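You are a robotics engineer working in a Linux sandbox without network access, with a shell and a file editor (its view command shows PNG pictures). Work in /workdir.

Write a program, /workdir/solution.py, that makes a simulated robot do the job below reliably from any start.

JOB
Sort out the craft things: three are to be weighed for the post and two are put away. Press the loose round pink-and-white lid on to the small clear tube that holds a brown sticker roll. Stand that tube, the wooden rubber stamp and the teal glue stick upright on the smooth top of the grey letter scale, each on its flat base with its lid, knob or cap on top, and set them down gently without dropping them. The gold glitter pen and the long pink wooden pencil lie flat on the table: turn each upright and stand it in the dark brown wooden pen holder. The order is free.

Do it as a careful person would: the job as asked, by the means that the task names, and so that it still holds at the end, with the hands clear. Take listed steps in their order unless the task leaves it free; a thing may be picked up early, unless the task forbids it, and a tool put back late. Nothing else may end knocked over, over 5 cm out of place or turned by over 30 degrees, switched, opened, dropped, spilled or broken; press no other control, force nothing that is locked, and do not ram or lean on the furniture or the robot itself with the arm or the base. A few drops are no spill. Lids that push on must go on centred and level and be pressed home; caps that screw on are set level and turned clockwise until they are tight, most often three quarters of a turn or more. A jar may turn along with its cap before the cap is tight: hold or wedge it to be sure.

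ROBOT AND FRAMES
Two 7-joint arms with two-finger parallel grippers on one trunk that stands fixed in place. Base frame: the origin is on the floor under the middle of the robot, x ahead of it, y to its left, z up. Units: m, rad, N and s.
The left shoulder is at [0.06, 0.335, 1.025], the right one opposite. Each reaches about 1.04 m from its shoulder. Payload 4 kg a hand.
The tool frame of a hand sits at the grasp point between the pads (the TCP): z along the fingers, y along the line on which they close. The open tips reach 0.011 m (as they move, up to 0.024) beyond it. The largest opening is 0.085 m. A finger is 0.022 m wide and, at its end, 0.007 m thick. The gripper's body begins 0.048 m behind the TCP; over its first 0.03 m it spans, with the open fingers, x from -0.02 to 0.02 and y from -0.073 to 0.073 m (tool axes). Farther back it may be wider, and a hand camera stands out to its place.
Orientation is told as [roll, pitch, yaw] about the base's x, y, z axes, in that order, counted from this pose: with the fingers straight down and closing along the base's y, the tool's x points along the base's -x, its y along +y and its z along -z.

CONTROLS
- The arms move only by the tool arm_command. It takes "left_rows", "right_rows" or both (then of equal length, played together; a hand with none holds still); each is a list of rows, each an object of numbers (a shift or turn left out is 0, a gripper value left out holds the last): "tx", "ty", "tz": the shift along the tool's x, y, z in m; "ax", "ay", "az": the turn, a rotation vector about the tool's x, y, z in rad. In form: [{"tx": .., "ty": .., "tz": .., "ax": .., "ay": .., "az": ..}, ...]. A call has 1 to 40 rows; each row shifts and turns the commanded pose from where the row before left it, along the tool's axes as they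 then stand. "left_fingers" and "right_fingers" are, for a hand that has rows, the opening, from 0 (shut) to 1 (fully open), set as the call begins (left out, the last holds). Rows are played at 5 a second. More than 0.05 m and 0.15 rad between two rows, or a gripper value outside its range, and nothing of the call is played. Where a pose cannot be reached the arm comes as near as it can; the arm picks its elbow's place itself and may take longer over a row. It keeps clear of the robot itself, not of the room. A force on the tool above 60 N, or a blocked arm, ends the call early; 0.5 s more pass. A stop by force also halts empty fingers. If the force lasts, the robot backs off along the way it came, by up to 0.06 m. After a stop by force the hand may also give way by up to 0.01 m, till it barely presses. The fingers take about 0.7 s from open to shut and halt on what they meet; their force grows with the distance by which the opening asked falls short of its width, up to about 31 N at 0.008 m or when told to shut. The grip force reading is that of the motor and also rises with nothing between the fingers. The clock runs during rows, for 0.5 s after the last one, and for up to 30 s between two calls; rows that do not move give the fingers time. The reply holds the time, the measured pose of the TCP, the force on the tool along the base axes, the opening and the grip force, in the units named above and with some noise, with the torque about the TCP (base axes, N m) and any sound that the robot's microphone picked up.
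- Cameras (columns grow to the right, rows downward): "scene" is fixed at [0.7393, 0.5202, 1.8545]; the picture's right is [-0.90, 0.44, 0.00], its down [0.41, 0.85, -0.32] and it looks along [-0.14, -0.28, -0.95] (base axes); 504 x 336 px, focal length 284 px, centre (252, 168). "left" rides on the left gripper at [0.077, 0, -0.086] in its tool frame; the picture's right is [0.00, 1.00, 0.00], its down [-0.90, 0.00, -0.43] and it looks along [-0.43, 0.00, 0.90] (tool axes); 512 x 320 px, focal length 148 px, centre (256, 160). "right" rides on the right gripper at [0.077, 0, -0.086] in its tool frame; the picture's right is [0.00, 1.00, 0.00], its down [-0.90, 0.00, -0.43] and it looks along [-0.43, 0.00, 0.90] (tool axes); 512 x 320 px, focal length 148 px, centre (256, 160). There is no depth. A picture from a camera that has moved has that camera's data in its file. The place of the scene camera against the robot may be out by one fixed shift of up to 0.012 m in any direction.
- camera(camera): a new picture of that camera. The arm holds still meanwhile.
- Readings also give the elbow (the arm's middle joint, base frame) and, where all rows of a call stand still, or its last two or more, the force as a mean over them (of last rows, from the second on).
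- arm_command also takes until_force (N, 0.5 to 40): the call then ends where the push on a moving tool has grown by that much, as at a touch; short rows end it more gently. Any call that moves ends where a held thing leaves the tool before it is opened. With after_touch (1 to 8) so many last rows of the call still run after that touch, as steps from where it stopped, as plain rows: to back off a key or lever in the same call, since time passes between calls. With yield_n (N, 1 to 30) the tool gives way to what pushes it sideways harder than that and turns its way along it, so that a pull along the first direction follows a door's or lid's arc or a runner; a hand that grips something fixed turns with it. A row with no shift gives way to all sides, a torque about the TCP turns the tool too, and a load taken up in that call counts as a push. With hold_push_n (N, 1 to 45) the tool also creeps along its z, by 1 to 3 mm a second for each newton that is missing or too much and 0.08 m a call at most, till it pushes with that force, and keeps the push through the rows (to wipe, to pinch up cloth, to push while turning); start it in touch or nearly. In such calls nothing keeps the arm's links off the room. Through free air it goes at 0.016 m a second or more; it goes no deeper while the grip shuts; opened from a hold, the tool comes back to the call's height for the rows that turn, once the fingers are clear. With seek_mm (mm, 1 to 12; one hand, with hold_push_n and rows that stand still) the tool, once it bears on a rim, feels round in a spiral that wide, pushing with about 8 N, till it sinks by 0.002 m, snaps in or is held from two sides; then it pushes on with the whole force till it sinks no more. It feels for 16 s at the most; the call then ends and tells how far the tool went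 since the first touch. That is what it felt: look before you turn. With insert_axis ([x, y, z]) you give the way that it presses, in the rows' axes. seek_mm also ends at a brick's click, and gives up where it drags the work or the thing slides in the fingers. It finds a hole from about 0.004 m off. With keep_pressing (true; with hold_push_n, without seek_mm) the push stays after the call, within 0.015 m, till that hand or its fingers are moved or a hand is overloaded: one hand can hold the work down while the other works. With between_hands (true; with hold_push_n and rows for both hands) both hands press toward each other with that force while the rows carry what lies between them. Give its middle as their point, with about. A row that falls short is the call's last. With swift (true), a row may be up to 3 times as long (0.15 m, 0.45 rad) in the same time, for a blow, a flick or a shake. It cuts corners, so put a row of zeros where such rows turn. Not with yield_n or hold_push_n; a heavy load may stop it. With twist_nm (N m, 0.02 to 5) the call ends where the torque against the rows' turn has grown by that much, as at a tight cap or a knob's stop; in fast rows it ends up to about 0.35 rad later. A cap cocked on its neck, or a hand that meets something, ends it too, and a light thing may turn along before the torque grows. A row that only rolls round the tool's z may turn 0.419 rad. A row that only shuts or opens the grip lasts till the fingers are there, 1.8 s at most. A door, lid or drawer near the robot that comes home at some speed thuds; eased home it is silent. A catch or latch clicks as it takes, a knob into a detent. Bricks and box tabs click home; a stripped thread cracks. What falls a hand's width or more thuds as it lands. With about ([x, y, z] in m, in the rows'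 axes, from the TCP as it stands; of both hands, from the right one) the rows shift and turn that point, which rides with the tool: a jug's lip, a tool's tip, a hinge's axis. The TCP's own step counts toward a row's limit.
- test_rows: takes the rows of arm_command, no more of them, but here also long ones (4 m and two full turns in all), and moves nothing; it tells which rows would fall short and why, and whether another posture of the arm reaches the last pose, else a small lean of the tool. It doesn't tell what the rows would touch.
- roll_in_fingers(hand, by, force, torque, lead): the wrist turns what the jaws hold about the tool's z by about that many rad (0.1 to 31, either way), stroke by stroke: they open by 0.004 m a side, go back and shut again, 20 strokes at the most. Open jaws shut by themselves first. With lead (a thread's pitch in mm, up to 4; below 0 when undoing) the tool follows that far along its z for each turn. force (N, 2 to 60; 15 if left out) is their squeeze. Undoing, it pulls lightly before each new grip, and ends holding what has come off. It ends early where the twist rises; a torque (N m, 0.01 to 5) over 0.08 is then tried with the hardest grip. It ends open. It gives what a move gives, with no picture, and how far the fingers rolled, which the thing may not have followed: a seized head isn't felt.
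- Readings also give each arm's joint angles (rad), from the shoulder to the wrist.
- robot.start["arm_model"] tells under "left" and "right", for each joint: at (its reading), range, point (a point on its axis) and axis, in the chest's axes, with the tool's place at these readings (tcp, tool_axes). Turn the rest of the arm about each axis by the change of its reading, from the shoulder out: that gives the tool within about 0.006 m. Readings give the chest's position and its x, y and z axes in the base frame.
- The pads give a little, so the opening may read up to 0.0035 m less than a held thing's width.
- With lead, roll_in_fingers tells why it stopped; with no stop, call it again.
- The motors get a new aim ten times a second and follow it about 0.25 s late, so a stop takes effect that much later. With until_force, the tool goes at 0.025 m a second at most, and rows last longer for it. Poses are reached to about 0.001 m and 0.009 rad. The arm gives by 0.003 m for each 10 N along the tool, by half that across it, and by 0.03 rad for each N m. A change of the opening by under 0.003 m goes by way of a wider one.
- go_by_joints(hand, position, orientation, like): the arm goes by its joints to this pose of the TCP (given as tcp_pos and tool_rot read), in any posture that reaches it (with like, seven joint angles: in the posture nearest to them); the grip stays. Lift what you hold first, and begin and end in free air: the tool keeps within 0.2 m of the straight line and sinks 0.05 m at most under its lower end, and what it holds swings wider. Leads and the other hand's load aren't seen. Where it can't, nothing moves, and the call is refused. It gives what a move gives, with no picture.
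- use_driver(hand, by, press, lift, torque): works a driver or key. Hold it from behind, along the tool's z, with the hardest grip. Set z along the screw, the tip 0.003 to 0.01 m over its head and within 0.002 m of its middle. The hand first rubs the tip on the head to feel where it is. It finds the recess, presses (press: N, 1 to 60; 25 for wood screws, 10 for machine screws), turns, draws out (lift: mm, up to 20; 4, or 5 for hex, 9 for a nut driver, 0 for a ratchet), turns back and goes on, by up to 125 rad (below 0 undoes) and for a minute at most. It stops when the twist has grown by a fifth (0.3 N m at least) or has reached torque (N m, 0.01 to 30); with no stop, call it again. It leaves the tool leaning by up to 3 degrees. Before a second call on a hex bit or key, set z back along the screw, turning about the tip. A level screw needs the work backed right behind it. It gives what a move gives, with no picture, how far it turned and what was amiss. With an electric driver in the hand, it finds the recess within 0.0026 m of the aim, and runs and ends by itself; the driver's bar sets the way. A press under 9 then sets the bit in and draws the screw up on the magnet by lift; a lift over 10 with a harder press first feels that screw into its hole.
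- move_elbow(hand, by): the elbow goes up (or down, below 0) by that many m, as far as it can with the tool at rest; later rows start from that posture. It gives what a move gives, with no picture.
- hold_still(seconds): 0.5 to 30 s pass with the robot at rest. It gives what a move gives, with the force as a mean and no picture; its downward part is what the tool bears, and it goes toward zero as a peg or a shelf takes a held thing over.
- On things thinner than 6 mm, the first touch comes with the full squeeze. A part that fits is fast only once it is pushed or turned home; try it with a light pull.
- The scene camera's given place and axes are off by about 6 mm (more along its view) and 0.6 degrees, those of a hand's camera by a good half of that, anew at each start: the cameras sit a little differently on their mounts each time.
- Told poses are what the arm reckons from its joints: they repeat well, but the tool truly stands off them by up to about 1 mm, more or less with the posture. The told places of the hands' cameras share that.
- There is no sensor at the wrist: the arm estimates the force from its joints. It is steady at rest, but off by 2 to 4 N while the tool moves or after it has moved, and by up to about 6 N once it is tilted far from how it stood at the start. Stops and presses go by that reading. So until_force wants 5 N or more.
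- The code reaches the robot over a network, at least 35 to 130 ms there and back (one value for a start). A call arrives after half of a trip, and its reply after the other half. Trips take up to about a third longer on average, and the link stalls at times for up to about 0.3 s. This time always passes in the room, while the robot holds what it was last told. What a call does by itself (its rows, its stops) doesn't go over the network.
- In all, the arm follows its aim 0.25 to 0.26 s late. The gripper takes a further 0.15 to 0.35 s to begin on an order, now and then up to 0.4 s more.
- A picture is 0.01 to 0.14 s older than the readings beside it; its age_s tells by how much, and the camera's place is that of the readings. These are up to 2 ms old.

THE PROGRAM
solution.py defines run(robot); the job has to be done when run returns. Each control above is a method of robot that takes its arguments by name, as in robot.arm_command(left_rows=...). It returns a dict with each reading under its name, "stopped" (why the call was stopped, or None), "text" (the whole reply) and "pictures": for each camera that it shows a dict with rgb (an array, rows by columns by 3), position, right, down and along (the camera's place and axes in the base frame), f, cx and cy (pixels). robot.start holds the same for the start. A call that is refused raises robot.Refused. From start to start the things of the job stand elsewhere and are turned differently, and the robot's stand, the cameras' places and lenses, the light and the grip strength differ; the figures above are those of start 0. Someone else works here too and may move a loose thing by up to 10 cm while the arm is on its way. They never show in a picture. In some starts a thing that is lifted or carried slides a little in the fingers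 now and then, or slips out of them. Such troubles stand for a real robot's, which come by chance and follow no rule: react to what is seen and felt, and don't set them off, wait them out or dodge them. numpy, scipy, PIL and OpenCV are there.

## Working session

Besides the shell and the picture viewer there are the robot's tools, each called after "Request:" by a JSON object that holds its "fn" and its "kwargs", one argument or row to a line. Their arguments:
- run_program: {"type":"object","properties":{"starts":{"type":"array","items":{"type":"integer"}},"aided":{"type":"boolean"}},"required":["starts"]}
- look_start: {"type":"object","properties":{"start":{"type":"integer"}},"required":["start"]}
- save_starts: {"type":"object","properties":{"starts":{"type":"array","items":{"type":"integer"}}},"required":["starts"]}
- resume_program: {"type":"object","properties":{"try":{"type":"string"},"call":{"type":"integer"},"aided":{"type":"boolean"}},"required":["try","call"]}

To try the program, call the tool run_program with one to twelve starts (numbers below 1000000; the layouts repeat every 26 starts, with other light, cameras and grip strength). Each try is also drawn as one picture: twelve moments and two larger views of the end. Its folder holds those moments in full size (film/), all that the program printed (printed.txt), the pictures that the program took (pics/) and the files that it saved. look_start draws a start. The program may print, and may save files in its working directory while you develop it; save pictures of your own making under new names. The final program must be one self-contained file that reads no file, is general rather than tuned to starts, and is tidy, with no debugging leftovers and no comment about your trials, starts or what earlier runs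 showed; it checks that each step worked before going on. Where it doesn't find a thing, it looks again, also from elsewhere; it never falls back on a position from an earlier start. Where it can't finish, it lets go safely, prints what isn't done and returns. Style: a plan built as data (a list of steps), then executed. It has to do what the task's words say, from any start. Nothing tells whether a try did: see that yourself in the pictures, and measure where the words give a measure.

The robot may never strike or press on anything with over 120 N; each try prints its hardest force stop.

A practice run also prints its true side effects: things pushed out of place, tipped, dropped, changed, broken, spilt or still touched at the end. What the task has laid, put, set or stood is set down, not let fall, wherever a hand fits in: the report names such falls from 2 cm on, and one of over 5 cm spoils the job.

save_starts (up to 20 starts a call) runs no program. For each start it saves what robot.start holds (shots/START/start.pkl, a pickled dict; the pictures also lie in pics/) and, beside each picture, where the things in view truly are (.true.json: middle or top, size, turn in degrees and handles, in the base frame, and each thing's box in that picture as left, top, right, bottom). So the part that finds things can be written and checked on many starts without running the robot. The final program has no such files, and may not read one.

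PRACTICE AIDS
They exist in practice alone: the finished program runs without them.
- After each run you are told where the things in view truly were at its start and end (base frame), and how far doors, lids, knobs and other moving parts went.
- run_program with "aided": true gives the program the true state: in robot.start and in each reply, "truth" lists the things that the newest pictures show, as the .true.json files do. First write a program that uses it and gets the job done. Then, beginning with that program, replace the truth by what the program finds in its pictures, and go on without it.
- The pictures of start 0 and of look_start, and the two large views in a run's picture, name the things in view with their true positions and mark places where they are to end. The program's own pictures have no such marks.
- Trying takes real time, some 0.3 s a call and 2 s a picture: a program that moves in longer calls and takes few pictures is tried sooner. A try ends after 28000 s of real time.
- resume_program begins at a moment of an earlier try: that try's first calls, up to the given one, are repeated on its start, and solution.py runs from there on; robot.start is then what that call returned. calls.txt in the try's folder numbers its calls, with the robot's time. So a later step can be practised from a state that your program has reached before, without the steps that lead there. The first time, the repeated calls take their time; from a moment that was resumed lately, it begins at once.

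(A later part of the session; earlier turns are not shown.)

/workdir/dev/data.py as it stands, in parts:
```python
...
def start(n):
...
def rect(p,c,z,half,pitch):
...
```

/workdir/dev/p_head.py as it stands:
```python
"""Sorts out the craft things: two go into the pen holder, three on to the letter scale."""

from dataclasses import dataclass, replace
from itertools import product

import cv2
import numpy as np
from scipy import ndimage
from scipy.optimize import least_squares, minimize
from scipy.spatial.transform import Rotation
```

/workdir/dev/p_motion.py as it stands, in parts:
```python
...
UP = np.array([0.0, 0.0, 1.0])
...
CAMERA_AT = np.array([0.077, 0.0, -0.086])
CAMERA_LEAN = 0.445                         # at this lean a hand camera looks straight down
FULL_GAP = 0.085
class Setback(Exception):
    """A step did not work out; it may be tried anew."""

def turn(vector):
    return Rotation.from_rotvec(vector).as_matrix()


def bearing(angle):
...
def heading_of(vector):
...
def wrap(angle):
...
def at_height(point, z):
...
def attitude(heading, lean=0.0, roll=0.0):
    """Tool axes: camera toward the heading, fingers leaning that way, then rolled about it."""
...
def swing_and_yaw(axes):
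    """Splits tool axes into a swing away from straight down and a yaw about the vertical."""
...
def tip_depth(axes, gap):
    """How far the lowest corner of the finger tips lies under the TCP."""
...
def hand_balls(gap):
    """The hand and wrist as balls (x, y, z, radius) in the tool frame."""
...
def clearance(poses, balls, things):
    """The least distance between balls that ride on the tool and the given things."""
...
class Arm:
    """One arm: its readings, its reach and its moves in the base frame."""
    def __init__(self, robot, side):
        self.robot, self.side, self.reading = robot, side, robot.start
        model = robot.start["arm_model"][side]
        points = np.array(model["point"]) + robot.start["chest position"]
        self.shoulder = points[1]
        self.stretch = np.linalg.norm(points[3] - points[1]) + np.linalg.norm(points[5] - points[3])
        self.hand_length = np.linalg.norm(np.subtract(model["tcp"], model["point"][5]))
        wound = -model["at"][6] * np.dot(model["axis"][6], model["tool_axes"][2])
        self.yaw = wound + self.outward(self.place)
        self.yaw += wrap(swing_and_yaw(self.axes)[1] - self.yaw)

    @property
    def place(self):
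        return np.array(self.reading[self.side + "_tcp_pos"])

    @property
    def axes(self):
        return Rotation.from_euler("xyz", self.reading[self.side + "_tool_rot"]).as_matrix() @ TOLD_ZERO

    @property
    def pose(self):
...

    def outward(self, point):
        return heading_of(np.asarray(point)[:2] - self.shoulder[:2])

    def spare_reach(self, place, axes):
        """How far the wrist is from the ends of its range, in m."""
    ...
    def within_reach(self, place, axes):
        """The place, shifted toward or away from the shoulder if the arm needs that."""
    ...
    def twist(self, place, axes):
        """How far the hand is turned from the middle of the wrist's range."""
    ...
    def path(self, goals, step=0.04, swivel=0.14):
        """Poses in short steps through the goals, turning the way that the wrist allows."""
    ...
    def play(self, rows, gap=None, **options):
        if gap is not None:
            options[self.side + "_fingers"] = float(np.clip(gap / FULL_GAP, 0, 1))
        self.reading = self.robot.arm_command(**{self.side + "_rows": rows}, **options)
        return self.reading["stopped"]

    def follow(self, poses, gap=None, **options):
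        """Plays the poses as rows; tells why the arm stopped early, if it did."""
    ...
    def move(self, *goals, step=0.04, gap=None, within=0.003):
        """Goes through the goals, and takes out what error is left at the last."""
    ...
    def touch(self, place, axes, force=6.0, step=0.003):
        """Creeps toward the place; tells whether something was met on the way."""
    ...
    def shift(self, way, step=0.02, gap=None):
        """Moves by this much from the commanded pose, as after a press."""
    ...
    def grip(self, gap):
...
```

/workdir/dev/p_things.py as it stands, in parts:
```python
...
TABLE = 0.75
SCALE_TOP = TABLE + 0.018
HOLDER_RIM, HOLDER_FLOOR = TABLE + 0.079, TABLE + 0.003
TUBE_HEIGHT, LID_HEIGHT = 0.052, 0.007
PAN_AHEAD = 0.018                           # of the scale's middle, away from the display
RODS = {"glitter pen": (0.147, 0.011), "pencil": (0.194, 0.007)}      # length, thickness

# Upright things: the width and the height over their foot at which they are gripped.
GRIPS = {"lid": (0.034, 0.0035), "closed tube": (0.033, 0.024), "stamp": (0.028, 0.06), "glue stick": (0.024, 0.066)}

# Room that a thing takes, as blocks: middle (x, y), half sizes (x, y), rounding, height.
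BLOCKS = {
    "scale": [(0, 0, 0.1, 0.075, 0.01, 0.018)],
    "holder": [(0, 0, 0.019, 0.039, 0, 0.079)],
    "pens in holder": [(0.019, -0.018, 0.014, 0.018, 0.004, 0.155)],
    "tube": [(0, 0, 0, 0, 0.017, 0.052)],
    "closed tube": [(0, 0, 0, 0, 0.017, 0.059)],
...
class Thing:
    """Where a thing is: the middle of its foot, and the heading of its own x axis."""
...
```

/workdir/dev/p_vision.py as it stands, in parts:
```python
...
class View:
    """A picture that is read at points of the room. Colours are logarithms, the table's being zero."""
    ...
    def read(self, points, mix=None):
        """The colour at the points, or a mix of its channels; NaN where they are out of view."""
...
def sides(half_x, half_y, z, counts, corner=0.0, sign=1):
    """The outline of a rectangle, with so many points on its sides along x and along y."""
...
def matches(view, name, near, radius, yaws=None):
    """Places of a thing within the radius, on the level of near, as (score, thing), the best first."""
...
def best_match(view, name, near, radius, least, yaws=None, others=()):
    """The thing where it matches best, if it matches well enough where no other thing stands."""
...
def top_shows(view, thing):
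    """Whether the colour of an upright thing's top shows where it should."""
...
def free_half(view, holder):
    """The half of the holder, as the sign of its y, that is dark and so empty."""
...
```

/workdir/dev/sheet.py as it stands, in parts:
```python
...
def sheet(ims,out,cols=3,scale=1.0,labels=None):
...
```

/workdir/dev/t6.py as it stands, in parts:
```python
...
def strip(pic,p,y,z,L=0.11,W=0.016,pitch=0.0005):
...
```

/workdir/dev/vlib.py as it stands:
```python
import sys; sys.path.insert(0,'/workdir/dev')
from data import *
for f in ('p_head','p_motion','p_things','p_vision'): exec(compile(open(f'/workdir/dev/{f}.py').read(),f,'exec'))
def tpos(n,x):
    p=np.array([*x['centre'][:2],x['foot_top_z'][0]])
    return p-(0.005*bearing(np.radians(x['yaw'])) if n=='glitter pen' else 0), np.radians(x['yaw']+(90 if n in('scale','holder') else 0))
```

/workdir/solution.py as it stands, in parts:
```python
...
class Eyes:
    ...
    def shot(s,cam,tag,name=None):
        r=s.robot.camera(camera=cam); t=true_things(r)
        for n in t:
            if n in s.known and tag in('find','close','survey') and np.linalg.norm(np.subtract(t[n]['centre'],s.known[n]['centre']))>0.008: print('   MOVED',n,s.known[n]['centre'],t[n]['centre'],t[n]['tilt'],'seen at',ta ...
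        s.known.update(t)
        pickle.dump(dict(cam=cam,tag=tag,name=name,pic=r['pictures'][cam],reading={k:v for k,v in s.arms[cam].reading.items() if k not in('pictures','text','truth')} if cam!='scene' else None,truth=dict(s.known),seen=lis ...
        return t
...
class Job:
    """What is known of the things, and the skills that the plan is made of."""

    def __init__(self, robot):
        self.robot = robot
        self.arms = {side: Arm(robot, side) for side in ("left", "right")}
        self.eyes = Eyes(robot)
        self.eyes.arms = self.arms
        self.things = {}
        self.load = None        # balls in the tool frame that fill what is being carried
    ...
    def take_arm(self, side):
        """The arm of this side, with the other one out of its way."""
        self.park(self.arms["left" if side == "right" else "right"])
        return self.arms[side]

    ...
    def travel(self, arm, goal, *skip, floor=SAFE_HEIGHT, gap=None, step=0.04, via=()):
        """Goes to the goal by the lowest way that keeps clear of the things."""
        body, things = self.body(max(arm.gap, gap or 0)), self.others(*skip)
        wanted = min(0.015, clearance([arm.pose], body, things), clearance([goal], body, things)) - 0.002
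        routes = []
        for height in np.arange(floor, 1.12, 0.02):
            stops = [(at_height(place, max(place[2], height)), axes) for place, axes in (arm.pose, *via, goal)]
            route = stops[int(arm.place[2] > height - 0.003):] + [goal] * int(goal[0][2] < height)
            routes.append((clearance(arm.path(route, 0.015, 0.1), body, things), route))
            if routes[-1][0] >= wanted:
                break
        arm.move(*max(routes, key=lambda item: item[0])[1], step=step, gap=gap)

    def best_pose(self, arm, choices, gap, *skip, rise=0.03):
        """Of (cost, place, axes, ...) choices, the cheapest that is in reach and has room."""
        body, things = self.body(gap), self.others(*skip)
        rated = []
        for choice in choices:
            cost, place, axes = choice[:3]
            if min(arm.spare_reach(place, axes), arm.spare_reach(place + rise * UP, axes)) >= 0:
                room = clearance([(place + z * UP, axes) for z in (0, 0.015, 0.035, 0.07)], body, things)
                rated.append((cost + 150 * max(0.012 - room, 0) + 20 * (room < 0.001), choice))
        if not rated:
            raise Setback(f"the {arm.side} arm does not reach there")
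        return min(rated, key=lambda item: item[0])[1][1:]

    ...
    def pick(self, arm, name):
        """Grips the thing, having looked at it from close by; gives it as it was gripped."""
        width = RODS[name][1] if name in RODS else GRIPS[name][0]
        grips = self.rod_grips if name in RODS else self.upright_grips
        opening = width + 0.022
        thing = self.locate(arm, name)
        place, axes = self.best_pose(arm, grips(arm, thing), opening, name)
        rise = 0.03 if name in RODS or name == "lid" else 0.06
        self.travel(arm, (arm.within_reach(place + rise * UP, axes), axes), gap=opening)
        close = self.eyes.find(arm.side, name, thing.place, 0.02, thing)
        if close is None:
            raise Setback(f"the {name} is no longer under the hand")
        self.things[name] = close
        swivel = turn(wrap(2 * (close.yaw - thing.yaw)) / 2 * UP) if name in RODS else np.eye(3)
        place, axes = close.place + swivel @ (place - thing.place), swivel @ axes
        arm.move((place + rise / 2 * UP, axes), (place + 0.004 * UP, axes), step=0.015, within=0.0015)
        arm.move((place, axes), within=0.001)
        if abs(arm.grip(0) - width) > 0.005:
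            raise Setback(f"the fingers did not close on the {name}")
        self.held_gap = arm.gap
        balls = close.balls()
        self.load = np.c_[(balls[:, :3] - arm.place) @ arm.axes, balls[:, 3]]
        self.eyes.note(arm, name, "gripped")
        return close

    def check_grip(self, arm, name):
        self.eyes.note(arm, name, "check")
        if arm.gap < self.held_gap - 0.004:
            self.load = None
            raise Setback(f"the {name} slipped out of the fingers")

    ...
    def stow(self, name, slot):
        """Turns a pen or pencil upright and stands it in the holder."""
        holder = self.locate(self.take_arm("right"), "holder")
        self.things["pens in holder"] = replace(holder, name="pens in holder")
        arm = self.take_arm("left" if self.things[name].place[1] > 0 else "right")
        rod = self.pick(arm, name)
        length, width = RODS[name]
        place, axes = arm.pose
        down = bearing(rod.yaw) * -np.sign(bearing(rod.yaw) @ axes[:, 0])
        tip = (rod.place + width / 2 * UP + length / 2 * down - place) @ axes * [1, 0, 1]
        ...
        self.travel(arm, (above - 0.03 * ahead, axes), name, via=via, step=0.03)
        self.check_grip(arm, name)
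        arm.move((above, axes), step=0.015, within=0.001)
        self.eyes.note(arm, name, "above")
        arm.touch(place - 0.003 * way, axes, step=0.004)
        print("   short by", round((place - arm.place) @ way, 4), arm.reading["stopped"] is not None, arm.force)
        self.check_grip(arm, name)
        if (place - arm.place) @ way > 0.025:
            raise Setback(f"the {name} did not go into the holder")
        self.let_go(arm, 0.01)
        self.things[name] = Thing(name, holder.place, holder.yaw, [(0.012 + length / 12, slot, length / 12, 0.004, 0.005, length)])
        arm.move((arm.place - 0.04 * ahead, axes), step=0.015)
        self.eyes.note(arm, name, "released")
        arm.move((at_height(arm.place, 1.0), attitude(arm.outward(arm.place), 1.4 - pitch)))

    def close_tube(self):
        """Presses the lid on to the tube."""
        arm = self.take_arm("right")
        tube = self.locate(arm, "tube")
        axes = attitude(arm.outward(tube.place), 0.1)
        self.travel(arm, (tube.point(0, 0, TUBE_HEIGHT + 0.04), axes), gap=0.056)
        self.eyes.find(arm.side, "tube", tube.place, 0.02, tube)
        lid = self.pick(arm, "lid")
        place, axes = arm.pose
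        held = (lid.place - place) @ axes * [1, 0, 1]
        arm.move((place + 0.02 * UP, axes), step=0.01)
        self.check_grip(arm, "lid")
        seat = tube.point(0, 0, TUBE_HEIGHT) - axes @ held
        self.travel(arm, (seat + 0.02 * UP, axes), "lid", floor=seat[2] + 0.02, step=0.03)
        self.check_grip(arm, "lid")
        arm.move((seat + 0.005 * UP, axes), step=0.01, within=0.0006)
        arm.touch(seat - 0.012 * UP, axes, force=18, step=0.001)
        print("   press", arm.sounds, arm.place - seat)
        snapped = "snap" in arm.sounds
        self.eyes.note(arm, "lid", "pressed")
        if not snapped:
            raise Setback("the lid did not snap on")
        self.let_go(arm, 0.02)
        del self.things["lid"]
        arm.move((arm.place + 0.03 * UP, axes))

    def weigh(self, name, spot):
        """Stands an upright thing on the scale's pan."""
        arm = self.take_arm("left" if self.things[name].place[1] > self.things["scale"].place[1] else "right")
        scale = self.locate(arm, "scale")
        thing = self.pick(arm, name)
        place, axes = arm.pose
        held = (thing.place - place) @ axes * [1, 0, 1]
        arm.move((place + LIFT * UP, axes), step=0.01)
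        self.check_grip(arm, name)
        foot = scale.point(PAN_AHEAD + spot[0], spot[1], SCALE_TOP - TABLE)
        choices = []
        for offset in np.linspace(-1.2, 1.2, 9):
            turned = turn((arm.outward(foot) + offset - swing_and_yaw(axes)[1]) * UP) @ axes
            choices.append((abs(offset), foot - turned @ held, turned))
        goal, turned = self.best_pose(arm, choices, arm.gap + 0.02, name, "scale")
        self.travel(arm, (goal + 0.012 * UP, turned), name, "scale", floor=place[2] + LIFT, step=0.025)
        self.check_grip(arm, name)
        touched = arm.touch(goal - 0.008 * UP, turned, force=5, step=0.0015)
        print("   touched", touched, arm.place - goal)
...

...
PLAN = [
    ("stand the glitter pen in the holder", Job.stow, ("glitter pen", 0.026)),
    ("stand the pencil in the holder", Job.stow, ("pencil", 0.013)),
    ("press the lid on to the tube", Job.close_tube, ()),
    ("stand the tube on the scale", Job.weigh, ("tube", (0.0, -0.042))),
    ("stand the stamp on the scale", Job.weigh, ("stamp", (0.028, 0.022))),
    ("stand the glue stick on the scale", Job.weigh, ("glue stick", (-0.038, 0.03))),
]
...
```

```bash
cd /workdir/dev; export OMP_NUM_THREADS=1 OPENBLAS_NUM_THREADS=1; python - <<'E'
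s=open('p_motion.py').read()
s=s.replace('''        self.robot, self.side, self.reading = robot, side, robot.start
''','''        self.robot, self.side, self.reading = robot, side, robot.start
        self.camera_shift = np.zeros(3)         # how far its camera sits off the told place, in its own axes
        self.heard = ""
''')
a=s.index("    @property\n    def sounds"); b=s.index("    def outward(")
s=s[:a]+'''    def look(self):
        return View(self.robot.camera(camera=self.side)["pictures"][self.side], self.camera_shift, self.gap)

'''+s[b:]
a=s.index("    @property\n    def force"); b=s.index("    def look(")
s=s[:a]+s[b:]
s=s.replace('''        return self.reading["stopped"]

    def follow''','''        self.heard += " ".join(line for line in self.reading["text"].splitlines() if line.startswith("heard"))
        return self.reading["stopped"]

    def follow''')
open('p_motion.py','w').write(s)
s=open('p_things.py').read()
s=s.replace('''BLOCKS = {
''','''BLOCKS = {
    "table": [(0, 0, 2, 2, 0, 0)],
''').replace('''    "pens in holder": [(0.019, -0.018, 0.014, 0.018, 0.004, 0.155)],
''','')
open('p_things.py','w').write(s)
E
cat > p_job.py <<'E'
# ---------------------------------------------------------------- the job

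SAFE_HEIGHT = 0.90          # a TCP this high passes over all that stands on the table or the scale
LIFT = 0.034                # upright things are carried this far over the table
DESK = np.array([0.68, 0.05, TABLE])        # the middle of what the arms reach of the table
TRIES = 4


class Job:
    """What is known of the things, and the skills that the plan is made of."""

    def __init__(self, robot):
        self.robot = robot
        self.arms = {side: Arm(robot, side) for side in ("left", "right")}
        self.things = {}
        self.load = None        # balls in the tool frame that fill what is being carried
        self.taken_from = None  # the arm that carries it, its name, the pose and the gap of the grip
        self.half = None        # the half of the holder that was free
        self.filled = {}        # for each stowed rod, how much stuck out of the holder before it
        self.weighed = set()

    # ------------------------------------------------------------ getting about

    def others(self, *names):
        return [thing for name, thing in self.things.items() if name not in names]

    def body(self, gap):
        return hand_balls(gap) if self.load is None else np.vstack([hand_balls(gap), self.load])

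    def take_arm(self, side):
        """The arm of this side, with the other one out of its way."""
        self.park(self.arms["left" if side == "right" else "right"])
        return self.arms[side]

    def arm_for(self, point):
        return self.take_arm("left" if point[1] > 0.05 else "right")

    def park(self, arm):
        place = np.array([0.36, np.copysign(0.52, arm.shoulder[1]), 1.02])
        if np.linalg.norm(arm.place - place) > 0.02:
            self.travel(arm, (place, attitude(arm.outward(place))), gap=FULL_GAP)

    def travel(self, arm, goal, *skip, floor=SAFE_HEIGHT, gap=None, step=0.04, via=()):
        """Goes to the goal by the lowest way that keeps clear of the things."""
        body, things = self.body(max(arm.gap, gap or 0)), self.others(*skip) + [Thing("table", DESK)]
        wanted = min(0.015, clearance([arm.pose], body, things), clearance([goal], body, things)) - 0.002
        routes = []
        for height in np.arange(floor, 1.12, 0.02):
            stops = [(at_height(place, max(place[2], height)), axes) for place, axes in (arm.pose, *via, goal)]
            route = stops[int(arm.place[2] > height - 0.003):] + [goal] * int(goal[0][2] < height)
            routes.append((clearance(arm.path(route, 0.015, 0.1), body, things), route))
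            if routes[-1][0] >= wanted:
                break
        arm.move(*max(routes, key=lambda item: item[0])[1], step=step, gap=gap)

    def best_pose(self, arm, choices, body, *skip, rise=0.03):
        """Of (cost, place, axes) choices, the cheapest pose that is in reach and has room."""
        things, rated = self.others(*skip), []
        for cost, place, axes in choices:
            if min(arm.spare_reach(place, axes), arm.spare_reach(place + rise * UP, axes)) >= 0:
                room = clearance([(place + z * UP, axes) for z in (0, 0.015, 0.035, 0.07)], body, things)
                rated.append((cost + 150 * max(0.012 - room, 0) + 20 * (room < 0.001), place, axes))
        if not rated:
            raise Setback(f"the {arm.side} arm does not reach there")
        return min(rated, key=lambda item: item[0])[1:]

    # ------------------------------------------------------------ looking

    def overview(self):
        for arm in self.arms.values():
            self.park(arm)
        return View(self.robot.camera(camera="scene")["pictures"]["scene"])

    def look_down(self, arm, point, swivel=0.0, lowest=1.01):
        """A view from straight over the point, from as low as there is room."""
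        choices = []
        for height, offset in product(np.arange(lowest, 1.2, 0.02), (0, -0.4, 0.4)):
            axes = attitude(arm.outward(point) + swivel + offset, CAMERA_LEAN)
            place = arm.within_reach(at_height(point, height) - axes @ CAMERA_AT, axes)
            place -= 0.006 * bearing(arm.outward(place))
            choices.append((10 * height + abs(offset), place, axes))
        self.travel(arm, self.best_pose(arm, choices, hand_balls(FULL_GAP), rise=0), gap=FULL_GAP)
        return arm.look()

    def leads(self, name):
        """Places at which to look for a thing: where it was, where the scene camera has it, all over."""
        if name in self.things:
            yield self.things[name].place, 1.01
        for score, thing in matches(self.overview(), name, DESK, 0.8)[:3]:
            if score > 0.2:
                yield thing.place, 1.01
        for y, x in product(np.arange(-0.55, 0.7, 0.18), (0.58, 0.76)):
            yield np.array([x, y, TABLE]), 1.09

    def locate(self, name, side=None):
        """Finds a thing with a hand's camera straight over it; gives the arm, the thing and the view."""
        others = self.others(name, *(("pens in holder", *self.filled) if name == "holder" else ()))
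        for near, height in self.leads(name):
            for _ in range(3):
                arm = self.take_arm(side) if side else self.arm_for(near)
                view = self.look_down(arm, near, lowest=height)
                found = best_match(view, name, near, 0.14, 0.45, others=others)
                if found is None:
                    break
                if np.linalg.norm(found.place - near) < 0.03 and height < 1.05:
                    self.things[name] = found
                    return arm, found, view
                near, height = found.place, 1.01
        self.things.pop(name, None)
        raise Lost(f"the {name} is nowhere to be seen")

    def calibrate(self, side):
        """Finds how a hand's camera sits on its mount, by viewing the scale from three sides."""
        arm, scale, _ = self.locate("scale", side)
        effects, places = [], []
        for swivel in (-1.0, 0.0, 1.0):
            view = self.look_down(arm, scale.place, swivel)
            found = best_match(view, "scale", scale.place, 0.025, 0.6)
            if found is None:
                raise Setback("the scale is out of sight")
            effects.append(np.c_[np.eye(2), -view.axes[:2, :2].T])
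            places.append(found.place[:2])
        fit, misfit, *_ = np.linalg.lstsq(np.vstack(effects), np.concatenate(places), rcond=None)
        if misfit[0] > 0.004 ** 2:
            raise Setback("the views of the scale disagree")
        arm.camera_shift = arm.camera_shift + [*fit[2:], 0]

    def calibrated(self, side):
        return self.arms[side].camera_shift.any()

    def sketch(self):
        """Finds the things roughly in the scene camera's picture, so as to keep clear of them."""
        view = self.overview()
        for name in LOOSE + ("scale", "holder"):
            found = best_match(view, name, DESK, 0.8, 0.3, others=self.others(name))
            if found is not None:
                self.things[name] = found

    def sketched(self):
        return bool(self.things)

    def survey(self):
        """Finds each thing exactly, going along the table."""
        _, holder, view = self.locate("holder")
        half = free_half(view, holder)
        self.things["pens in holder"] = replace(holder, blocks=[(0.019, -0.018 * half, 0.014, 0.018, 0.004, 0.155)])
        for name in sorted(LOOSE, key=lambda name: self.things[name].place[1] if name in self.things else 1):
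            with suppress(Lost):
                self.locate(name)
        self.half = half

    def surveyed(self):
        return self.half is not None

    # ------------------------------------------------------------ picking up

    def upright_grips(self, arm, thing):
        width, height = GRIPS[thing.name]
        flat = height < 0.01
        for offset, lean in product(np.linspace(-1.5, 1.5, 11), (0.1, 0.2, 0.3, 0.45) if flat else (0.3, 0.45, 0.65)):
            axes = attitude(arm.outward(thing.place) + offset, lean)
            if flat:
                place = thing.place + (tip_depth(axes, width) + 0.001) * UP
                place[:2] -= 0.016 * axes[:2, 2]
            else:
                place = thing.point(0, 0, height) - 0.006 * axes[:, 2]
            yield 0.5 * abs(offset) + 3 * abs(lean - (0.1 if flat else 0.45)), place, axes

    def rod_grips(self, arm, thing):
        length, width = RODS[thing.name]
        ends = (np.pi,) if thing.name == "glitter pen" else (0, np.pi)      # the pen's button stays on top
        insets = (0.04, 0.05) if thing.name == "glitter pen" else (0.035, 0.05)
        for end, lean, roll, inset in product(ends, np.linspace(-0.3, 0.3, 7), np.linspace(-0.3, 0.3, 7), insets):
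            axes = attitude(thing.yaw + end, -lean, roll)
            point = thing.place + (length / 2 - inset) * bearing(thing.yaw + end) + width / 2 * UP
            height = thing.place[2] + tip_depth(axes, width + 0.006) + 0.0005
            place = point + axes[:, 2] * (height - point[2]) / axes[2, 2]
            yield 0.3 * abs(arm.twist(place, axes)) + max(3 * lean, -8 * lean) + 6 * abs(roll) + 20 * inset, place, axes

    def pick(self, name):
        """Grips a thing, having checked from close by that it is still there; gives the arm and the thing."""
        width = RODS[name][1] if name in RODS else GRIPS[name][0]
        grips = self.rod_grips if name in RODS else self.upright_grips
        opening, rise = width + 0.022, 0.03 if name in RODS or name == "lid" else 0.06
        arm, thing, _ = self.locate(name)
        place, axes = self.best_pose(arm, grips(arm, thing), hand_balls(opening), name)
        self.travel(arm, (arm.within_reach(place + rise * UP, axes), axes), gap=opening)
        close = best_match(arm.look(), name, thing.place, 0.012, 0.25, [thing.yaw])
        if close is None or np.linalg.norm((close.place - thing.place) @ axes * [0.4, 1, 0]) > 0.006:
            raise Setback(f"the {name} is no longer under the hand")
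        arm.move((place + rise / 2 * UP, axes), (place + 0.004 * UP, axes), step=0.015, within=0.0015)
        arm.move((place, axes), within=0.001)
        if abs(arm.grip(0) - width) > 0.005:
            arm.grip(opening)
            arm.shift(rise * UP)
            raise Setback(f"the fingers did not close on the {name}")
        balls = thing.balls()
        self.load = np.c_[(balls[:, :3] - arm.place) @ arm.axes, balls[:, 3]]
        self.taken_from = arm, name, arm.pose, arm.gap
        return arm, thing

    def check_grip(self):
        arm, name, _, gap = self.taken_from
        if arm.gap < gap - 0.004:
            self.load = None
            raise Setback(f"the {name} slipped out of the fingers")

    def let_go(self, arm, by):
        arm.grip(arm.gap + by)
        self.load = None

    def put_back(self):
        """Sets down what is still held where it was taken from."""
        if self.load is not None:
            arm, name, (place, axes), _ = self.taken_from
            self.travel(arm, (place + 0.025 * UP, axes), name, floor=place[2] + LIFT, step=0.025)
            arm.touch(place, axes, force=5)
            self.let_go(arm, 0.02)
            arm.shift(0.06 * UP)

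    # ------------------------------------------------------------ skills

    def stow(self, name, slot):
        """Turns a pen or pencil upright and stands it in the holder."""
        _, holder, view = self.locate("holder")
        before, slot = warm_width(view, holder, self.half), slot * self.half
        arm, rod = self.pick(name)
        length, width = RODS[name]
        place, axes = arm.pose
        down = bearing(rod.yaw) * -np.sign(bearing(rod.yaw) @ axes[:, 0])
        tip = (rod.place + width / 2 * UP + length / 2 * down - place) @ axes * [1, 0, 1]
        pitch = np.arcsin(down @ axes[:, 2])
        arm.move((arm.within_reach(place + 0.03 * UP, axes), axes), step=0.01)
        self.check_grip()

        tilt = turn(0.12 * bearing(holder.yaw + np.pi / 2))     # it is to lean on the far wall, like the others
        way = tilt @ -UP
        mouth = holder.point(0.001, slot, HOLDER_RIM - TABLE)
        foot = mouth + way * (HOLDER_FLOOR - HOLDER_RIM) / way[2]
        choices = []
        for offset in np.linspace(-0.9, 0.9, 13):
            axes = tilt @ attitude(holder.yaw + offset, np.pi / 2 - pitch)
            choices.append((abs(offset) + 2 * abs(arm.twist(foot, axes)), foot - axes @ tip, axes))
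        place, axes = self.best_pose(arm, choices, hand_balls(width + 0.01), name, rise=0.1)
        above = mouth - 0.025 * way - axes @ tip
        ahead = bearing(heading_of(axes[:, 2]))
        turning = arm.place + np.clip(0.62 - arm.place[0], 0, 0.1) * bearing(0)
        via = [(at_height(turning, SAFE_HEIGHT), attitude(arm.outward(turning), -pitch)),
               (at_height(above - 0.05 * ahead, above[2]), attitude(arm.outward(above), 1.4 - pitch))]
        self.travel(arm, (above - 0.03 * ahead, axes), name, via=via, step=0.03)
        self.check_grip()
        arm.move((above, axes), step=0.015, within=0.001)
        arm.touch(place - 0.005 * way, axes, step=0.004)
        self.check_grip()
        if (place - arm.place) @ way > 0.025:
            arm.move((above, axes), step=0.01)
            raise Setback(f"the {name} did not go into the holder")
        self.let_go(arm, 0.01)
        self.filled[name] = before
        self.things[name] = replace(holder, blocks=[(0.012 + length / 12, slot, length / 12, 0.004, 0.005, length)])
        arm.move((arm.place - 0.04 * ahead, axes), step=0.015)
        arm.move((at_height(arm.place, 1.0), attitude(arm.outward(arm.place), 1.4 - pitch)))

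    def stowed(self, name, _):
        if name in self.filled:
            _, holder, view = self.locate("holder")
            if warm_width(view, holder, self.half) < self.filled[name] + 0.005:
                del self.filled[name], self.things[name]
        return name in self.filled

    def close_tube(self):
        """Presses the lid on to the tube till it snaps home."""
        _, tube, _ = self.locate("tube")
        arm, lid = self.pick("lid")
        place, axes = arm.pose
        held = (lid.place - place) @ axes * [1, 0, 1]
        arm.move((place + 0.02 * UP, axes), step=0.01)
        self.check_grip()
        seat = tube.point(0, 0, TUBE_HEIGHT) - axes @ held
        self.travel(arm, (seat + 0.02 * UP, axes), "lid", floor=seat[2] + 0.02, step=0.03)
        self.check_grip()
        arm.move((seat + 0.005 * UP, axes), step=0.01, within=0.0006)
        arm.heard = ""
        arm.touch(seat - 0.012 * UP, axes, force=18, step=0.001)
        if "snap" not in arm.heard:
            arm.move((seat + 0.02 * UP, axes), step=0.01)
            raise Setback("the lid did not snap on")
        self.let_go(arm, 0.02)
        del self.things["lid"], self.things["tube"]
        self.things["closed tube"] = replace(tube, name="closed tube")
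        arm.move((arm.place + 0.03 * UP, axes))

    def tube_closed(self):
        return "closed tube" in self.things

    def weigh(self, name, spot):
        """Stands an upright thing on the scale's pan."""
        if name == "closed tube" and not self.tube_closed():
            raise Lost("the tube has no lid on")
        _, scale, _ = self.locate("scale")
        arm, thing = self.pick(name)
        place, axes = arm.pose
        held = (thing.place - place) @ axes * [1, 0, 1]
        arm.move((place + LIFT * UP, axes), step=0.01)
        self.check_grip()
        foot = scale.point(PAN_AHEAD + spot[0], spot[1], SCALE_TOP - TABLE)
        choices = []
        for offset in np.linspace(-1.2, 1.2, 9):
            turned = turn((arm.outward(foot) + offset - swing_and_yaw(axes)[1]) * UP) @ axes
            choices.append((abs(offset), foot - turned @ held, turned))
        goal, turned = self.best_pose(arm, choices, self.body(arm.gap + 0.02), name, "scale")
        self.travel(arm, (at_height(goal, place[2] + LIFT), turned), name, "scale", floor=place[2] + LIFT, step=0.025)
        self.check_grip()
        arm.touch(goal - 0.008 * UP, turned, force=5, step=0.0015)
        self.check_grip()
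        self.let_go(arm, 0.02)
        self.things[name] = replace(thing, place=foot, yaw=thing.yaw + heading_of((turned @ axes.T)[:, 0]))
        self.weighed.add(name)
        arm.move((arm.place + 0.06 * UP, turned), step=0.015)

    def on_scale(self, name, _):
        if name in self.weighed:
            thing = self.things[name]
            if not top_shows(self.look_down(self.arm_for(thing.place), thing.place), thing):
                self.weighed.remove(name)
        return name in self.weighed

    # ------------------------------------------------------------ working through the plan

    def achieve(self, step):
        """Works at a step till its check holds; tells whether it does."""
        for tries_left in range(TRIES, -1, -1):
            try:
                self.put_back()
                if step.check(self, *step.arguments):
                    return True
                if tries_left:
                    step.skill(self, *step.arguments)
            except (Setback, self.robot.Refused) as setback:
                print(f"{step.words}: {setback}")
                if isinstance(setback, Lost):
                    break
        return False

    def withdraw(self):
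        with suppress(Setback, self.robot.Refused):
            self.put_back()
        for arm in self.arms.values():
            with suppress(Setback, self.robot.Refused):
                self.park(arm)


Step = namedtuple("Step", "words skill check arguments")

PREPARE = [
    Step("get an overview", Job.sketch, Job.sketched, ()),
    Step("calibrate the left camera", Job.calibrate, Job.calibrated, ("left",)),
    Step("calibrate the right camera", Job.calibrate, Job.calibrated, ("right",)),
    Step("find the things", Job.survey, Job.surveyed, ()),
]

# A rod's slot is along the holder from its middle, a spot is on the pan from its middle.
PLAN = [
    Step("stand the glitter pen in the holder", Job.stow, Job.stowed, ("glitter pen", 0.026)),
    Step("stand the pencil in the holder", Job.stow, Job.stowed, ("pencil", 0.013)),
    Step("press the lid on to the tube", Job.close_tube, Job.tube_closed, ()),
    Step("stand the tube on the scale", Job.weigh, Job.on_scale, ("closed tube", (0.0, -0.042))),
    Step("stand the stamp on the scale", Job.weigh, Job.on_scale, ("stamp", (0.028, 0.022))),
    Step("stand the glue stick on the scale", Job.weigh, Job.on_scale, ("glue stick", (-0.038, 0.03))),
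]


def run(robot):
    job = Job(robot)
    for step in PREPARE:
        job.achieve(step)
    for _ in range(2):          # the second pass checks that everything still holds
        undone = [step.words for step in PLAN if not job.achieve(step)]
    job.withdraw()
    print("Not done: " + "; ".join(undone) if undone else "The job is done.")
E
python - <<'E'
s=open('p_head.py').read()
s=s.replace("from dataclasses","from collections import namedtuple\nfrom contextlib import suppress\nfrom dataclasses").replace("from scipy import ndimage\nfrom scipy.optimize import least_squares, minimize\n","")
open('p_head.py','w').write(s)
s=open('p_motion.py').read()
s=s.replace('''def turn(vector)''','''class Lost(Setback):
    """A step lacks a thing that it needs."""


def turn(vector)''')
open('p_motion.py','w').write(s)
s=open('p_things.py').read()
s=s.replace('''# Upright things:''','''LOOSE = ("pencil", "glitter pen", "lid", "tube", "stamp", "glue stick")

# Upright things:''')
open('p_things.py','w').write(s)
E
cat > p_log.py <<'E'


# DEV LOGGING
import pickle, sys, time
NAMES={'sticker tube':'tube','sticker tube lid':'lid','rubber stamp':'stamp','glue stick':'glue stick','glitter pen':'glitter pen','pencil':'pencil','letter scale':'scale','pen holder':'holder'}
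def true_things(r):
    t=r.get('truth') or []; t=t['things'] if isinstance(t,dict) else t
    return {NAMES[x['name']]:x for x in t if 'centre' in x and x['name'] in NAMES}
def tplace(n,x): return np.array([*x['centre'][:2],x['foot_top_z'][0]])-(0.005*bearing(np.radians(x['yaw'])) if n=='glitter pen' else 0)
class Proxy:
    def __init__(s,robot): s.r=robot; s.start=robot.start; s.Refused=robot.Refused; s.known=true_things(robot.start); s.n=0; s.t=0; s.last={}
    def __getattr__(s,k): return getattr(s.r,k)
    def arm_command(s,**k):
        r=s.r.arm_command(**k); s.t=r['time_s']; s.last=r
        h=[l for l in r['text'].splitlines() if l.startswith('heard')]
        if h: log('HEARD',h,stack())
        if r['stopped'] and 'until_force' not in k: log('STOPPED',r['stopped'],stack())
        return r
    def camera(s,camera,tag=None):
        r=s.r.camera(camera=camera); t=true_things(r); st=stack()
        for n in t:
            if n in s.known and tag is None and n not in s.touched and np.linalg.norm(np.subtract(t[n]['centre'],s.known[n]['centre']))>0.006: log('MOVED',n,s.known[n]['centre'],t[n]['centre'],t[n]['tilt'],st)
        s.known.update(t); s.touched-=set(t) if tag is None else set()
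        pickle.dump(dict(cam=camera,tag=tag or st[0],name=st[1],pic=r['pictures'][camera],reading={k:v for k,v in s.last.items() if k not in('pictures','text','truth')},truth=dict(s.known),seen=list(t),shift=JOB.arms[camera].camera_shift if camera!='scene' else None),open(f'shot{s.n:03d}.pkl','wb')); s.n+=1
        return r
    touched=set()
def stack():
    f=sys._getframe(2); out=[]; name=None
    while f:
        if f.f_code.co_name in('locate','pick','stow','weigh','close_tube','calibrate','sketch','leads','on_scale','put_back','let_go','touch','grip','park'):
            out.append(f.f_code.co_name); name=name or f.f_locals.get('name')
        f=f.f_back
    return '<'.join(out[:2]),name
def log(*a): print(f'{PROXY.t:6.1f} #{PROXY.n}',*a)
def wrapm(n,after=None,before=None):
    f=getattr(Job,n)
    def g(self,*a,**k):
        if before: before(self,*a)
        r=f(self,*a,**k)
        if after: after(self,r,*a)
        return r
    setattr(Job,n,g)
def _loc(j,r,name,*a):
    n='tube' if name=='closed tube' else name; x=PROXY.known.get(n)
    if x:
        e=(r[1].place-tplace(n,x))[:2]*1000; dy=np.degrees(wrap(r[1].yaw-np.radians(x['yaw']+(90 if n in('scale','holder') else 0))))
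        if n!='glitter pen': dy=(dy+90)%180-90
        if n in('lid','tube','glue stick'): dy=0
        log('BADLOC' if (np.linalg.norm(e)>3.5 and r[0].camera_shift.any()) or abs(dy)>4 else 'loc',name,r[0].side,e.round(1),round(dy,1))
def _inhand(j,tag):
    arm,name,*_=j.taken_from; n='tube' if name=='closed tube' else name
    PROXY.touched|={n,'lid'} if n=='tube' else {n}
    if not PROXY.known: return
    x=true_things(PROXY.camera(arm.side,tag)).get(n)
    if not x: return log('unseen',name,tag,arm.gap)
    v=((np.array(x['centre'])-arm.place)@arm.axes*1000).round(1)
    if tag=='gripped': j.v=v
    extra=('off tube',(np.subtract(x['centre'],PROXY.known['tube']['centre'])*1000).round()) if n=='lid' else ()
    log('SLID' if np.linalg.norm(v-j.v)>3.2 else 'held',name,tag,'gap',arm.gap,v,x['centre'],'tilt',x['tilt'],*extra)
wrapm('locate',_loc)
wrapm('pick',lambda j,r,*a:_inhand(j,'gripped'))
wrapm('check_grip',before=lambda j:_inhand(j,'check'))
wrapm('let_go',before=lambda j,*a:j.taken_from[1]=='lid' and _inhand(j,'pressed'))
wrapm('calibrate',lambda j,r,side:log('shift',side,(j.arms[side].camera_shift*1000).round(1)))
wrapm('sketch',lambda j,r:log('sketch',[n for n in LOOSE+('scale','holder') if n not in j.things or n in PROXY.known and np.linalg.norm(j.things[n].place-tplace(n,PROXY.known[n]))>0.035]))
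_init=Job.__init__
def init(self,robot):
    global JOB; JOB=self; _init(self,robot)
Job.__init__=init
_ww=warm_width
def warm_width(*a):
    r=_ww(*a); log('warm',round(r,3)); return r
_run=run
def run(robot):
    global PROXY
    sys.stdout=open('out.txt','w',buffering=1); PROXY=Proxy(robot); _run(PROXY)
E
cat > build.sh <<'E'
#!/bin/bash
# build.sh [dev]
cd /workdir/dev
python - "$@" <<'P'
import sys
parts=['p_head','p_motion','p_things','p_vision','p_job']
s=''
for p in parts:
    t=open(p+'.py').read().strip('\n')
    s+=t+('\n\n' if p=='p_head' else '\n\n\n')
s=s.rstrip('\n')+'\n'
for extra in sys.argv[1:]: s+=open(f'p_{extra}.py').read()
open('/workdir/solution.py','w').write(s)
P
cd /workdir; python -B -c "import solution"; wc -l solution.py
E
chmod +x build.sh; ./build.sh log
```

```text
1028 solution.py
```

Request:
{"fn": "run_program", "kwargs": {
  "starts": [17,18],
  "aided": true
}}

```text
start 17: the program ran to its end; ended at 325 s after 194 calls; force stops 0; side effects: none; picture: runs/011_start17/film.png
truly, at the start (base frame, m): sticker tube middle [0.6, -0.07, 0.776], turned -90.0 degrees; rubber stamp middle [0.681, 0.469, 0.789], turned 92.0 degrees; letter scale pan top [0.648, 0.1, 0.768], turned -90.0 degrees; glue stick middle [0.655, 0.219, 0.798], turned -129.0 degrees; glitter pen middle [0.689, -0.374, 0.756], turned -91.0 degrees; pen holder top [0.68, -0.2, 0.753], turned -90.0 degrees; pencil middle [0.678, 0.343, 0.754], turned 22.0 degrees; book charm pen middle [0.688, -0.21, 0.828], turned -160.0 degrees; sticker roll middle [0.6, -0.07, 0.776], turned -90.0 degrees; gel pen middle [0.69, -0.233, 0.824], turned 170.0 degrees; pen holder middle [0.68, -0.2, 0.789], turned -90.0 degrees; letter scale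 tare button middle [0.544, 0.045, 0.769], slid to -0.0 (shut 0.0, open 0.002); sticker tube lid middle [0.7, -0.07, 0.753], turned -90.0 degrees; letter scale middle [0.63, 0.1, 0.759], turned -90.0 degrees; bear sticky note pack middle [0.826, -0.18, 0.752], turned -90.0 degrees; wrapped craft mat middle [0.831, -0.089, 0.751], turned -91.0 degrees
truly, at the end (base frame, m): sticker tube middle [0.649, 0.061, 0.794], turned -82.0 degrees; rubber stamp middle [0.677, 0.124, 0.807], turned 60.0 degrees; letter scale pan top [0.648, 0.1, 0.768], turned -90.0 degrees; glue stick middle [0.611, 0.13, 0.816], turned -138.0 degrees; glitter pen middle [0.687, -0.17, 0.821], turned -169.0 degrees; pen holder top [0.68, -0.2, 0.753], turned -90.0 degrees; pencil middle [0.698, -0.186, 0.846], turned 9.0 degrees
truly, parts that move: letter scale tare button slides from 0 (shut) to 2 (open) mm: -0 at the start, -0 to -0 on the way, -0 at the end; stapler arm turns from 0 (shut) to 9 (open) degrees: -0 at the start, -0 to -0 on the way, -0 at the end; pen button slides from 0 (shut) to 4 (open) mm: -0 at the start, -0 to -0 on the way, -0 at the end

start 18: the program ran to its end; ended at 288 s after 181 calls; force stops 0; side effects: none; picture: runs/011_start18/film.png
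truly, at the start (base frame, m): sticker tube middle [0.65, -0.17, 0.776], turned -90.0 degrees; rubber stamp middle [0.782, 0.214, 0.789], turned -25.0 degrees; letter scale pan top [0.698, 0.0, 0.768], turned -90.0 degrees; glue stick middle [0.72, 0.338, 0.798], turned 53.0 degrees; glitter pen middle [0.72, -0.423, 0.756], turned -43.0 degrees; pen holder top [0.73, -0.3, 0.753], turned -90.0 degrees; pencil middle [0.668, 0.45, 0.754], turned 158.0 degrees; sticker roll middle [0.65, -0.17, 0.776], turned -90.0 degrees; book charm pen middle [0.738, -0.31, 0.828], turned -160.0 degrees; gel pen middle [0.74, -0.333, 0.824], turned 170.0 degrees; pen holder middle [0.73, -0.3, 0.789], turned -90.0 degrees; letter scale middle [0.68, 0.0, 0.759], turned -90.0 degrees; sticker tube lid middle [0.75, -0.17, 0.753], turned -90.0 degrees
truly, at the end (base frame, m): sticker tube middle [0.697, -0.042, 0.794], turned -81.0 degrees; rubber stamp middle [0.726, 0.023, 0.807], turned -40.0 degrees; letter scale pan top [0.698, 0.0, 0.768], turned -90.0 degrees; glue stick middle [0.66, 0.032, 0.816], turned 25.0 degrees; glitter pen middle [0.74, -0.272, 0.831], turned 1.0 degrees; pen holder top [0.73, -0.3, 0.753], turned -90.0 degrees; pencil middle [0.748, -0.287, 0.846], turned 177.0 degrees
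truly, parts that move: letter scale tare button slides from 0 (shut) to 2 (open) mm: -0 at the start, -0 to -0 on the way, -0 at the end; pen button slides from 0 (shut) to 4 (open) mm: -0 at the start, -0 to -0 on the way, -0 at the end; stapler arm turns from 0 (shut) to 9 (open) degrees: -0 at the start, -0 to -0 on the way, -0 at the end
```

```bash
cd /workdir/runs; cut -c1-150 011_start17/out.txt; echo; grep -v -E " (loc|held) " 011_start18/out.txt | cut -c1-150; grep "held lid" 011_start18/out.txt; wc -l ../dev/p_*.py
```

```text
  25.3 #2 loc scale left [ 1.  -1.4] -0.1
  43.8 #6 loc scale right [-1.3  2.9] 0.2
  57.6 #10 loc holder right [-1.9 -0.9] 1.1
  59.9 #11 BADLOC glitter pen right [-1.4 13.5] -179.0
  62.7 #12 loc tube right [-2.1 -0.6] 0
  64.3 #13 loc lid right [-2.4 -0.5] 0
  71.8 #14 loc glue stick left [-1.1 -0.3] 0
  73.6 #15 loc pencil left [-0.4  0.7] 0.4
  75.8 #16 loc stamp left [-1.1  0.7] 0.1
  82.0 #17 loc holder right [-1.4 -0.7] 1.0
  82.0 #17 warm 0.0
  84.1 #18 loc glitter pen right [-1.7  0.6] 0.2
  93.2 #20 held glitter pen gripped gap 0.0108 [-28.6   0.9  17.3] [0.688, -0.374, 0.756] tilt 0
  94.8 #21 held glitter pen check gap 0.0108 [-28.9   0.3  17.4] [0.688, -0.375, 0.787] tilt 0
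 102.3 #22 held glitter pen check gap 0.0103 [-29.    0.   18.1] [0.66, -0.179, 0.92] tilt 84
 109.3 #23 held glitter pen check gap 0.0103 [-28.8   0.5  18.1] [0.679, -0.175, 0.824] tilt 83
 117.2 #24 loc holder right [-0.9 -1.3] 0.6
 117.2 #24 warm 0.019
 118.6 #25 loc holder right [-1.4 -1. ] 0.6
 118.6 #25 warm 0.018
 125.5 #26 loc pencil left [-0.3  0.9] 0.4
 128.8 #26 MOVED pencil [0.678, 0.343, 0.754] [0.701, 0.412, 0.754] 118 ('pick<stow', 'pencil')
stand the pencil in the holder: the pencil is no longer under the hand
 136.2 #27 MOVED pencil [0.701, 0.412, 0.754] [0.705, 0.43, 0.753] 150 ('locate<stow', 'holder')
 136.2 #28 loc holder right [-1.4 -0.1] 0.3
 136.2 #28 warm 0.017
 144.5 #30 loc pencil left [-0.   1.2] 0.3
 152.3 #32 held pencil gripped gap 0.0077 [-46.3  -0.2  21.7] [0.705, 0.432, 0.753] tilt 149
 153.8 #33 held pencil check gap 0.0077 [-46.2  -0.3  21.5] [0.706, 0.432, 0.783] tilt 149
 160.5 #34 held pencil check gap 0.0077 [-46.1   0.1  20.4] [0.67, -0.167, 0.95] tilt 97
 168.5 #35 held pencil check gap 0.0077 [-47.2   0.4  20.9] [0.681, -0.189, 0.853] tilt 97
 182.2 #36 loc holder right [-1.1 -0.5] 0.4
 182.2 #36 warm 0.03
 184.3 #37 loc tube right [-2.6 -0.8] 0
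 185.9 #38 loc lid right [-2.3 -0.6] 0
 193.2 #40 held lid gripped gap 0.0337 [ 1.7  0.4 21.5] [0.7, -0.07, 0.754] tilt 0 off tube [100.   0. -22.]
 194.6 #41 held lid check gap 0.0337 [ 1.6 -0.7 21.7] [0.7, -0.069, 0.774] tilt 0 off tube [100.   1.  -2.]
 196.6 #42 held lid check gap 0.0337 [ 1.4 -0.3 22.2] [0.599, -0.071, 0.825] tilt 0 off tube [-1. -1. 49.]
 203.6 #42 HEARD ['heard: snap'] ('touch<close_tube', None)
 203.6 #43 held lid pressed gap 0.0337 [ 1.3  0.2 22.2] [0.601, -0.07, 0.805] tilt 0 off tube [ 0.  0. 29.]
 217.3 #44 loc scale left [-0.9  1.1] -0.0
 226.8 #45 loc closed tube right [-2.6 -0.3] 0
 233.6 #47 held closed tube gripped gap 0.0328 [2.4 0.1 4.9] [0.6, -0.069, 0.776] tilt 0
 235.2 #48 held closed tube check gap 0.0328 [2.3 0.1 4.7] [0.6, -0.069, 0.811] tilt 0
 237.3 #49 held closed tube check gap 0.0328 [ 2.6 -0.4  5.2] [0.648, 0.061, 0.809] tilt 0
 241.0 #50 held closed tube check gap 0.0328 [2.8 0.2 5.1] [0.649, 0.061, 0.794] tilt 0
 254.3 #52 loc scale left [-0.9  1.1] -0.1
 257.3 #53 loc stamp left [-0.8  0.2] 0.1
 264.5 #55 held stamp gripped gap 0.0312 [-8.1 -0.2 26. ] [0.681, 0.47, 0.789] tilt 0
 266.0 #56 held stamp check gap 0.0312 [-7.9  0.5 25.7] [0.681, 0.469, 0.823] tilt 0
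 271.4 #57 held stamp check gap 0.0312 [-8.2 -0.3 26.3] [0.677, 0.123, 0.821] tilt 0
 274.9 #58 held stamp check gap 0.0312 [-8.3 -0.3 25.9] [0.677, 0.124, 0.807] tilt 0
 281.1 #60 loc scale left [-0.9  1.3] -0.1
 282.9 #61 loc glue stick left [-1.   1.3] 0
 289.2 #63 held glue stick gripped gap 0.0249 [-6.4 -0.  20.9] [0.655, 0.221, 0.799] tilt 0
 290.7 #64 held glue stick check gap 0.0249 [-5.9  0.6 21.5] [0.655, 0.22, 0.833] tilt 0
 292.3 #65 held glue stick check gap 0.0249 [-6.5  0.1 21.5] [0.611, 0.131, 0.833] tilt 0
 296.0 #66 held glue stick check gap 0.0249 [-5.7  0.3 21.6] [0.611, 0.13, 0.817] tilt 0
 309.1 #68 loc holder right [-1.2 -0.3] 0.2
 309.1 #68 warm 0.027
 311.3 #69 loc holder right [-1.4 -0.9] -0.1
 311.3 #69 warm 0.028
The job is done.

  56.0 #11 BADLOC glitter pen right [0.2 4.5] -180.0
  76.7 #17 warm 0.0
  78.5 #18 BADLOC glitter pen right [-1.1  5.6] 179.6
 109.2 #24 warm 0.018
 110.6 #25 warm 0.018
 154.0 #32 warm 0.024
 174.2 #38 HEARD ['heard: snap'] ('touch<close_tube', None)
 276.7 #64 warm 0.026
 278.1 #65 warm 0.025
The job is done.
 164.8 #36 held lid gripped gap 0.0336 [-0.7  1.3 21.6] [0.75, -0.17, 0.754] tilt 0 off tube [100.   0. -22.]
 166.1 #37 held lid check gap 0.0336 [-1.3  0.8 22.2] [0.749, -0.169, 0.773] tilt 0 off tube [99.  1. -3.]
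 168.7 #38 held lid check gap 0.0336 [-0.9  1.  21.6] [0.651, -0.169, 0.825] tilt 0 off tube [ 1.  1. 49.]
 174.2 #39 held lid pressed gap 0.0336 [-0.5  1.1 22.4] [0.652, -0.169, 0.805] tilt 1 off tube [ 1.  0. 29.]
   30 ../dev/p_eyes_truth.py
   11 ../dev/p_head.py
  380 ../dev/p_job.py
   76 ../dev/p_log.py
  209 ../dev/p_motion.py
   60 ../dev/p_things.py
  288 ../dev/p_vision.py
 1054 total
```

```bash
cd /workdir/dev; export OMP_NUM_THREADS=1 OPENBLAS_NUM_THREADS=1; cat > t14.py <<'E'
from vlib import *
def L(r,k): return pickle.load(open(f'/workdir/runs/{r}/shot{k:03d}.pkl','rb'))
ims=[];lab=[]
for r,k in (('011_start17',10),('011_start17',17),('011_start18',10),('011_start18',17)):
    s=L(r,k); p,y=tpos('glitter pen',s['truth']['glitter pen']); ims.append(rect(s['pic'],p,0.756,0.1,0.0005)); lab.append(f'{r} {k}')
for r,k in (('011_start17',35),('011_start17',67),('011_start18',31),('011_start18',63)):
    s=L(r,k); p,y=tpos('holder',s['truth']['holder']); ims.append(rect(s['pic'],p+[0.03,0,0],0.829,0.09,0.00045)); lab.append(f'{r} {k}')
sheet(ims,'v.png',4,1.0,lab)
E
python t14.py
```

```text
(no output)
```

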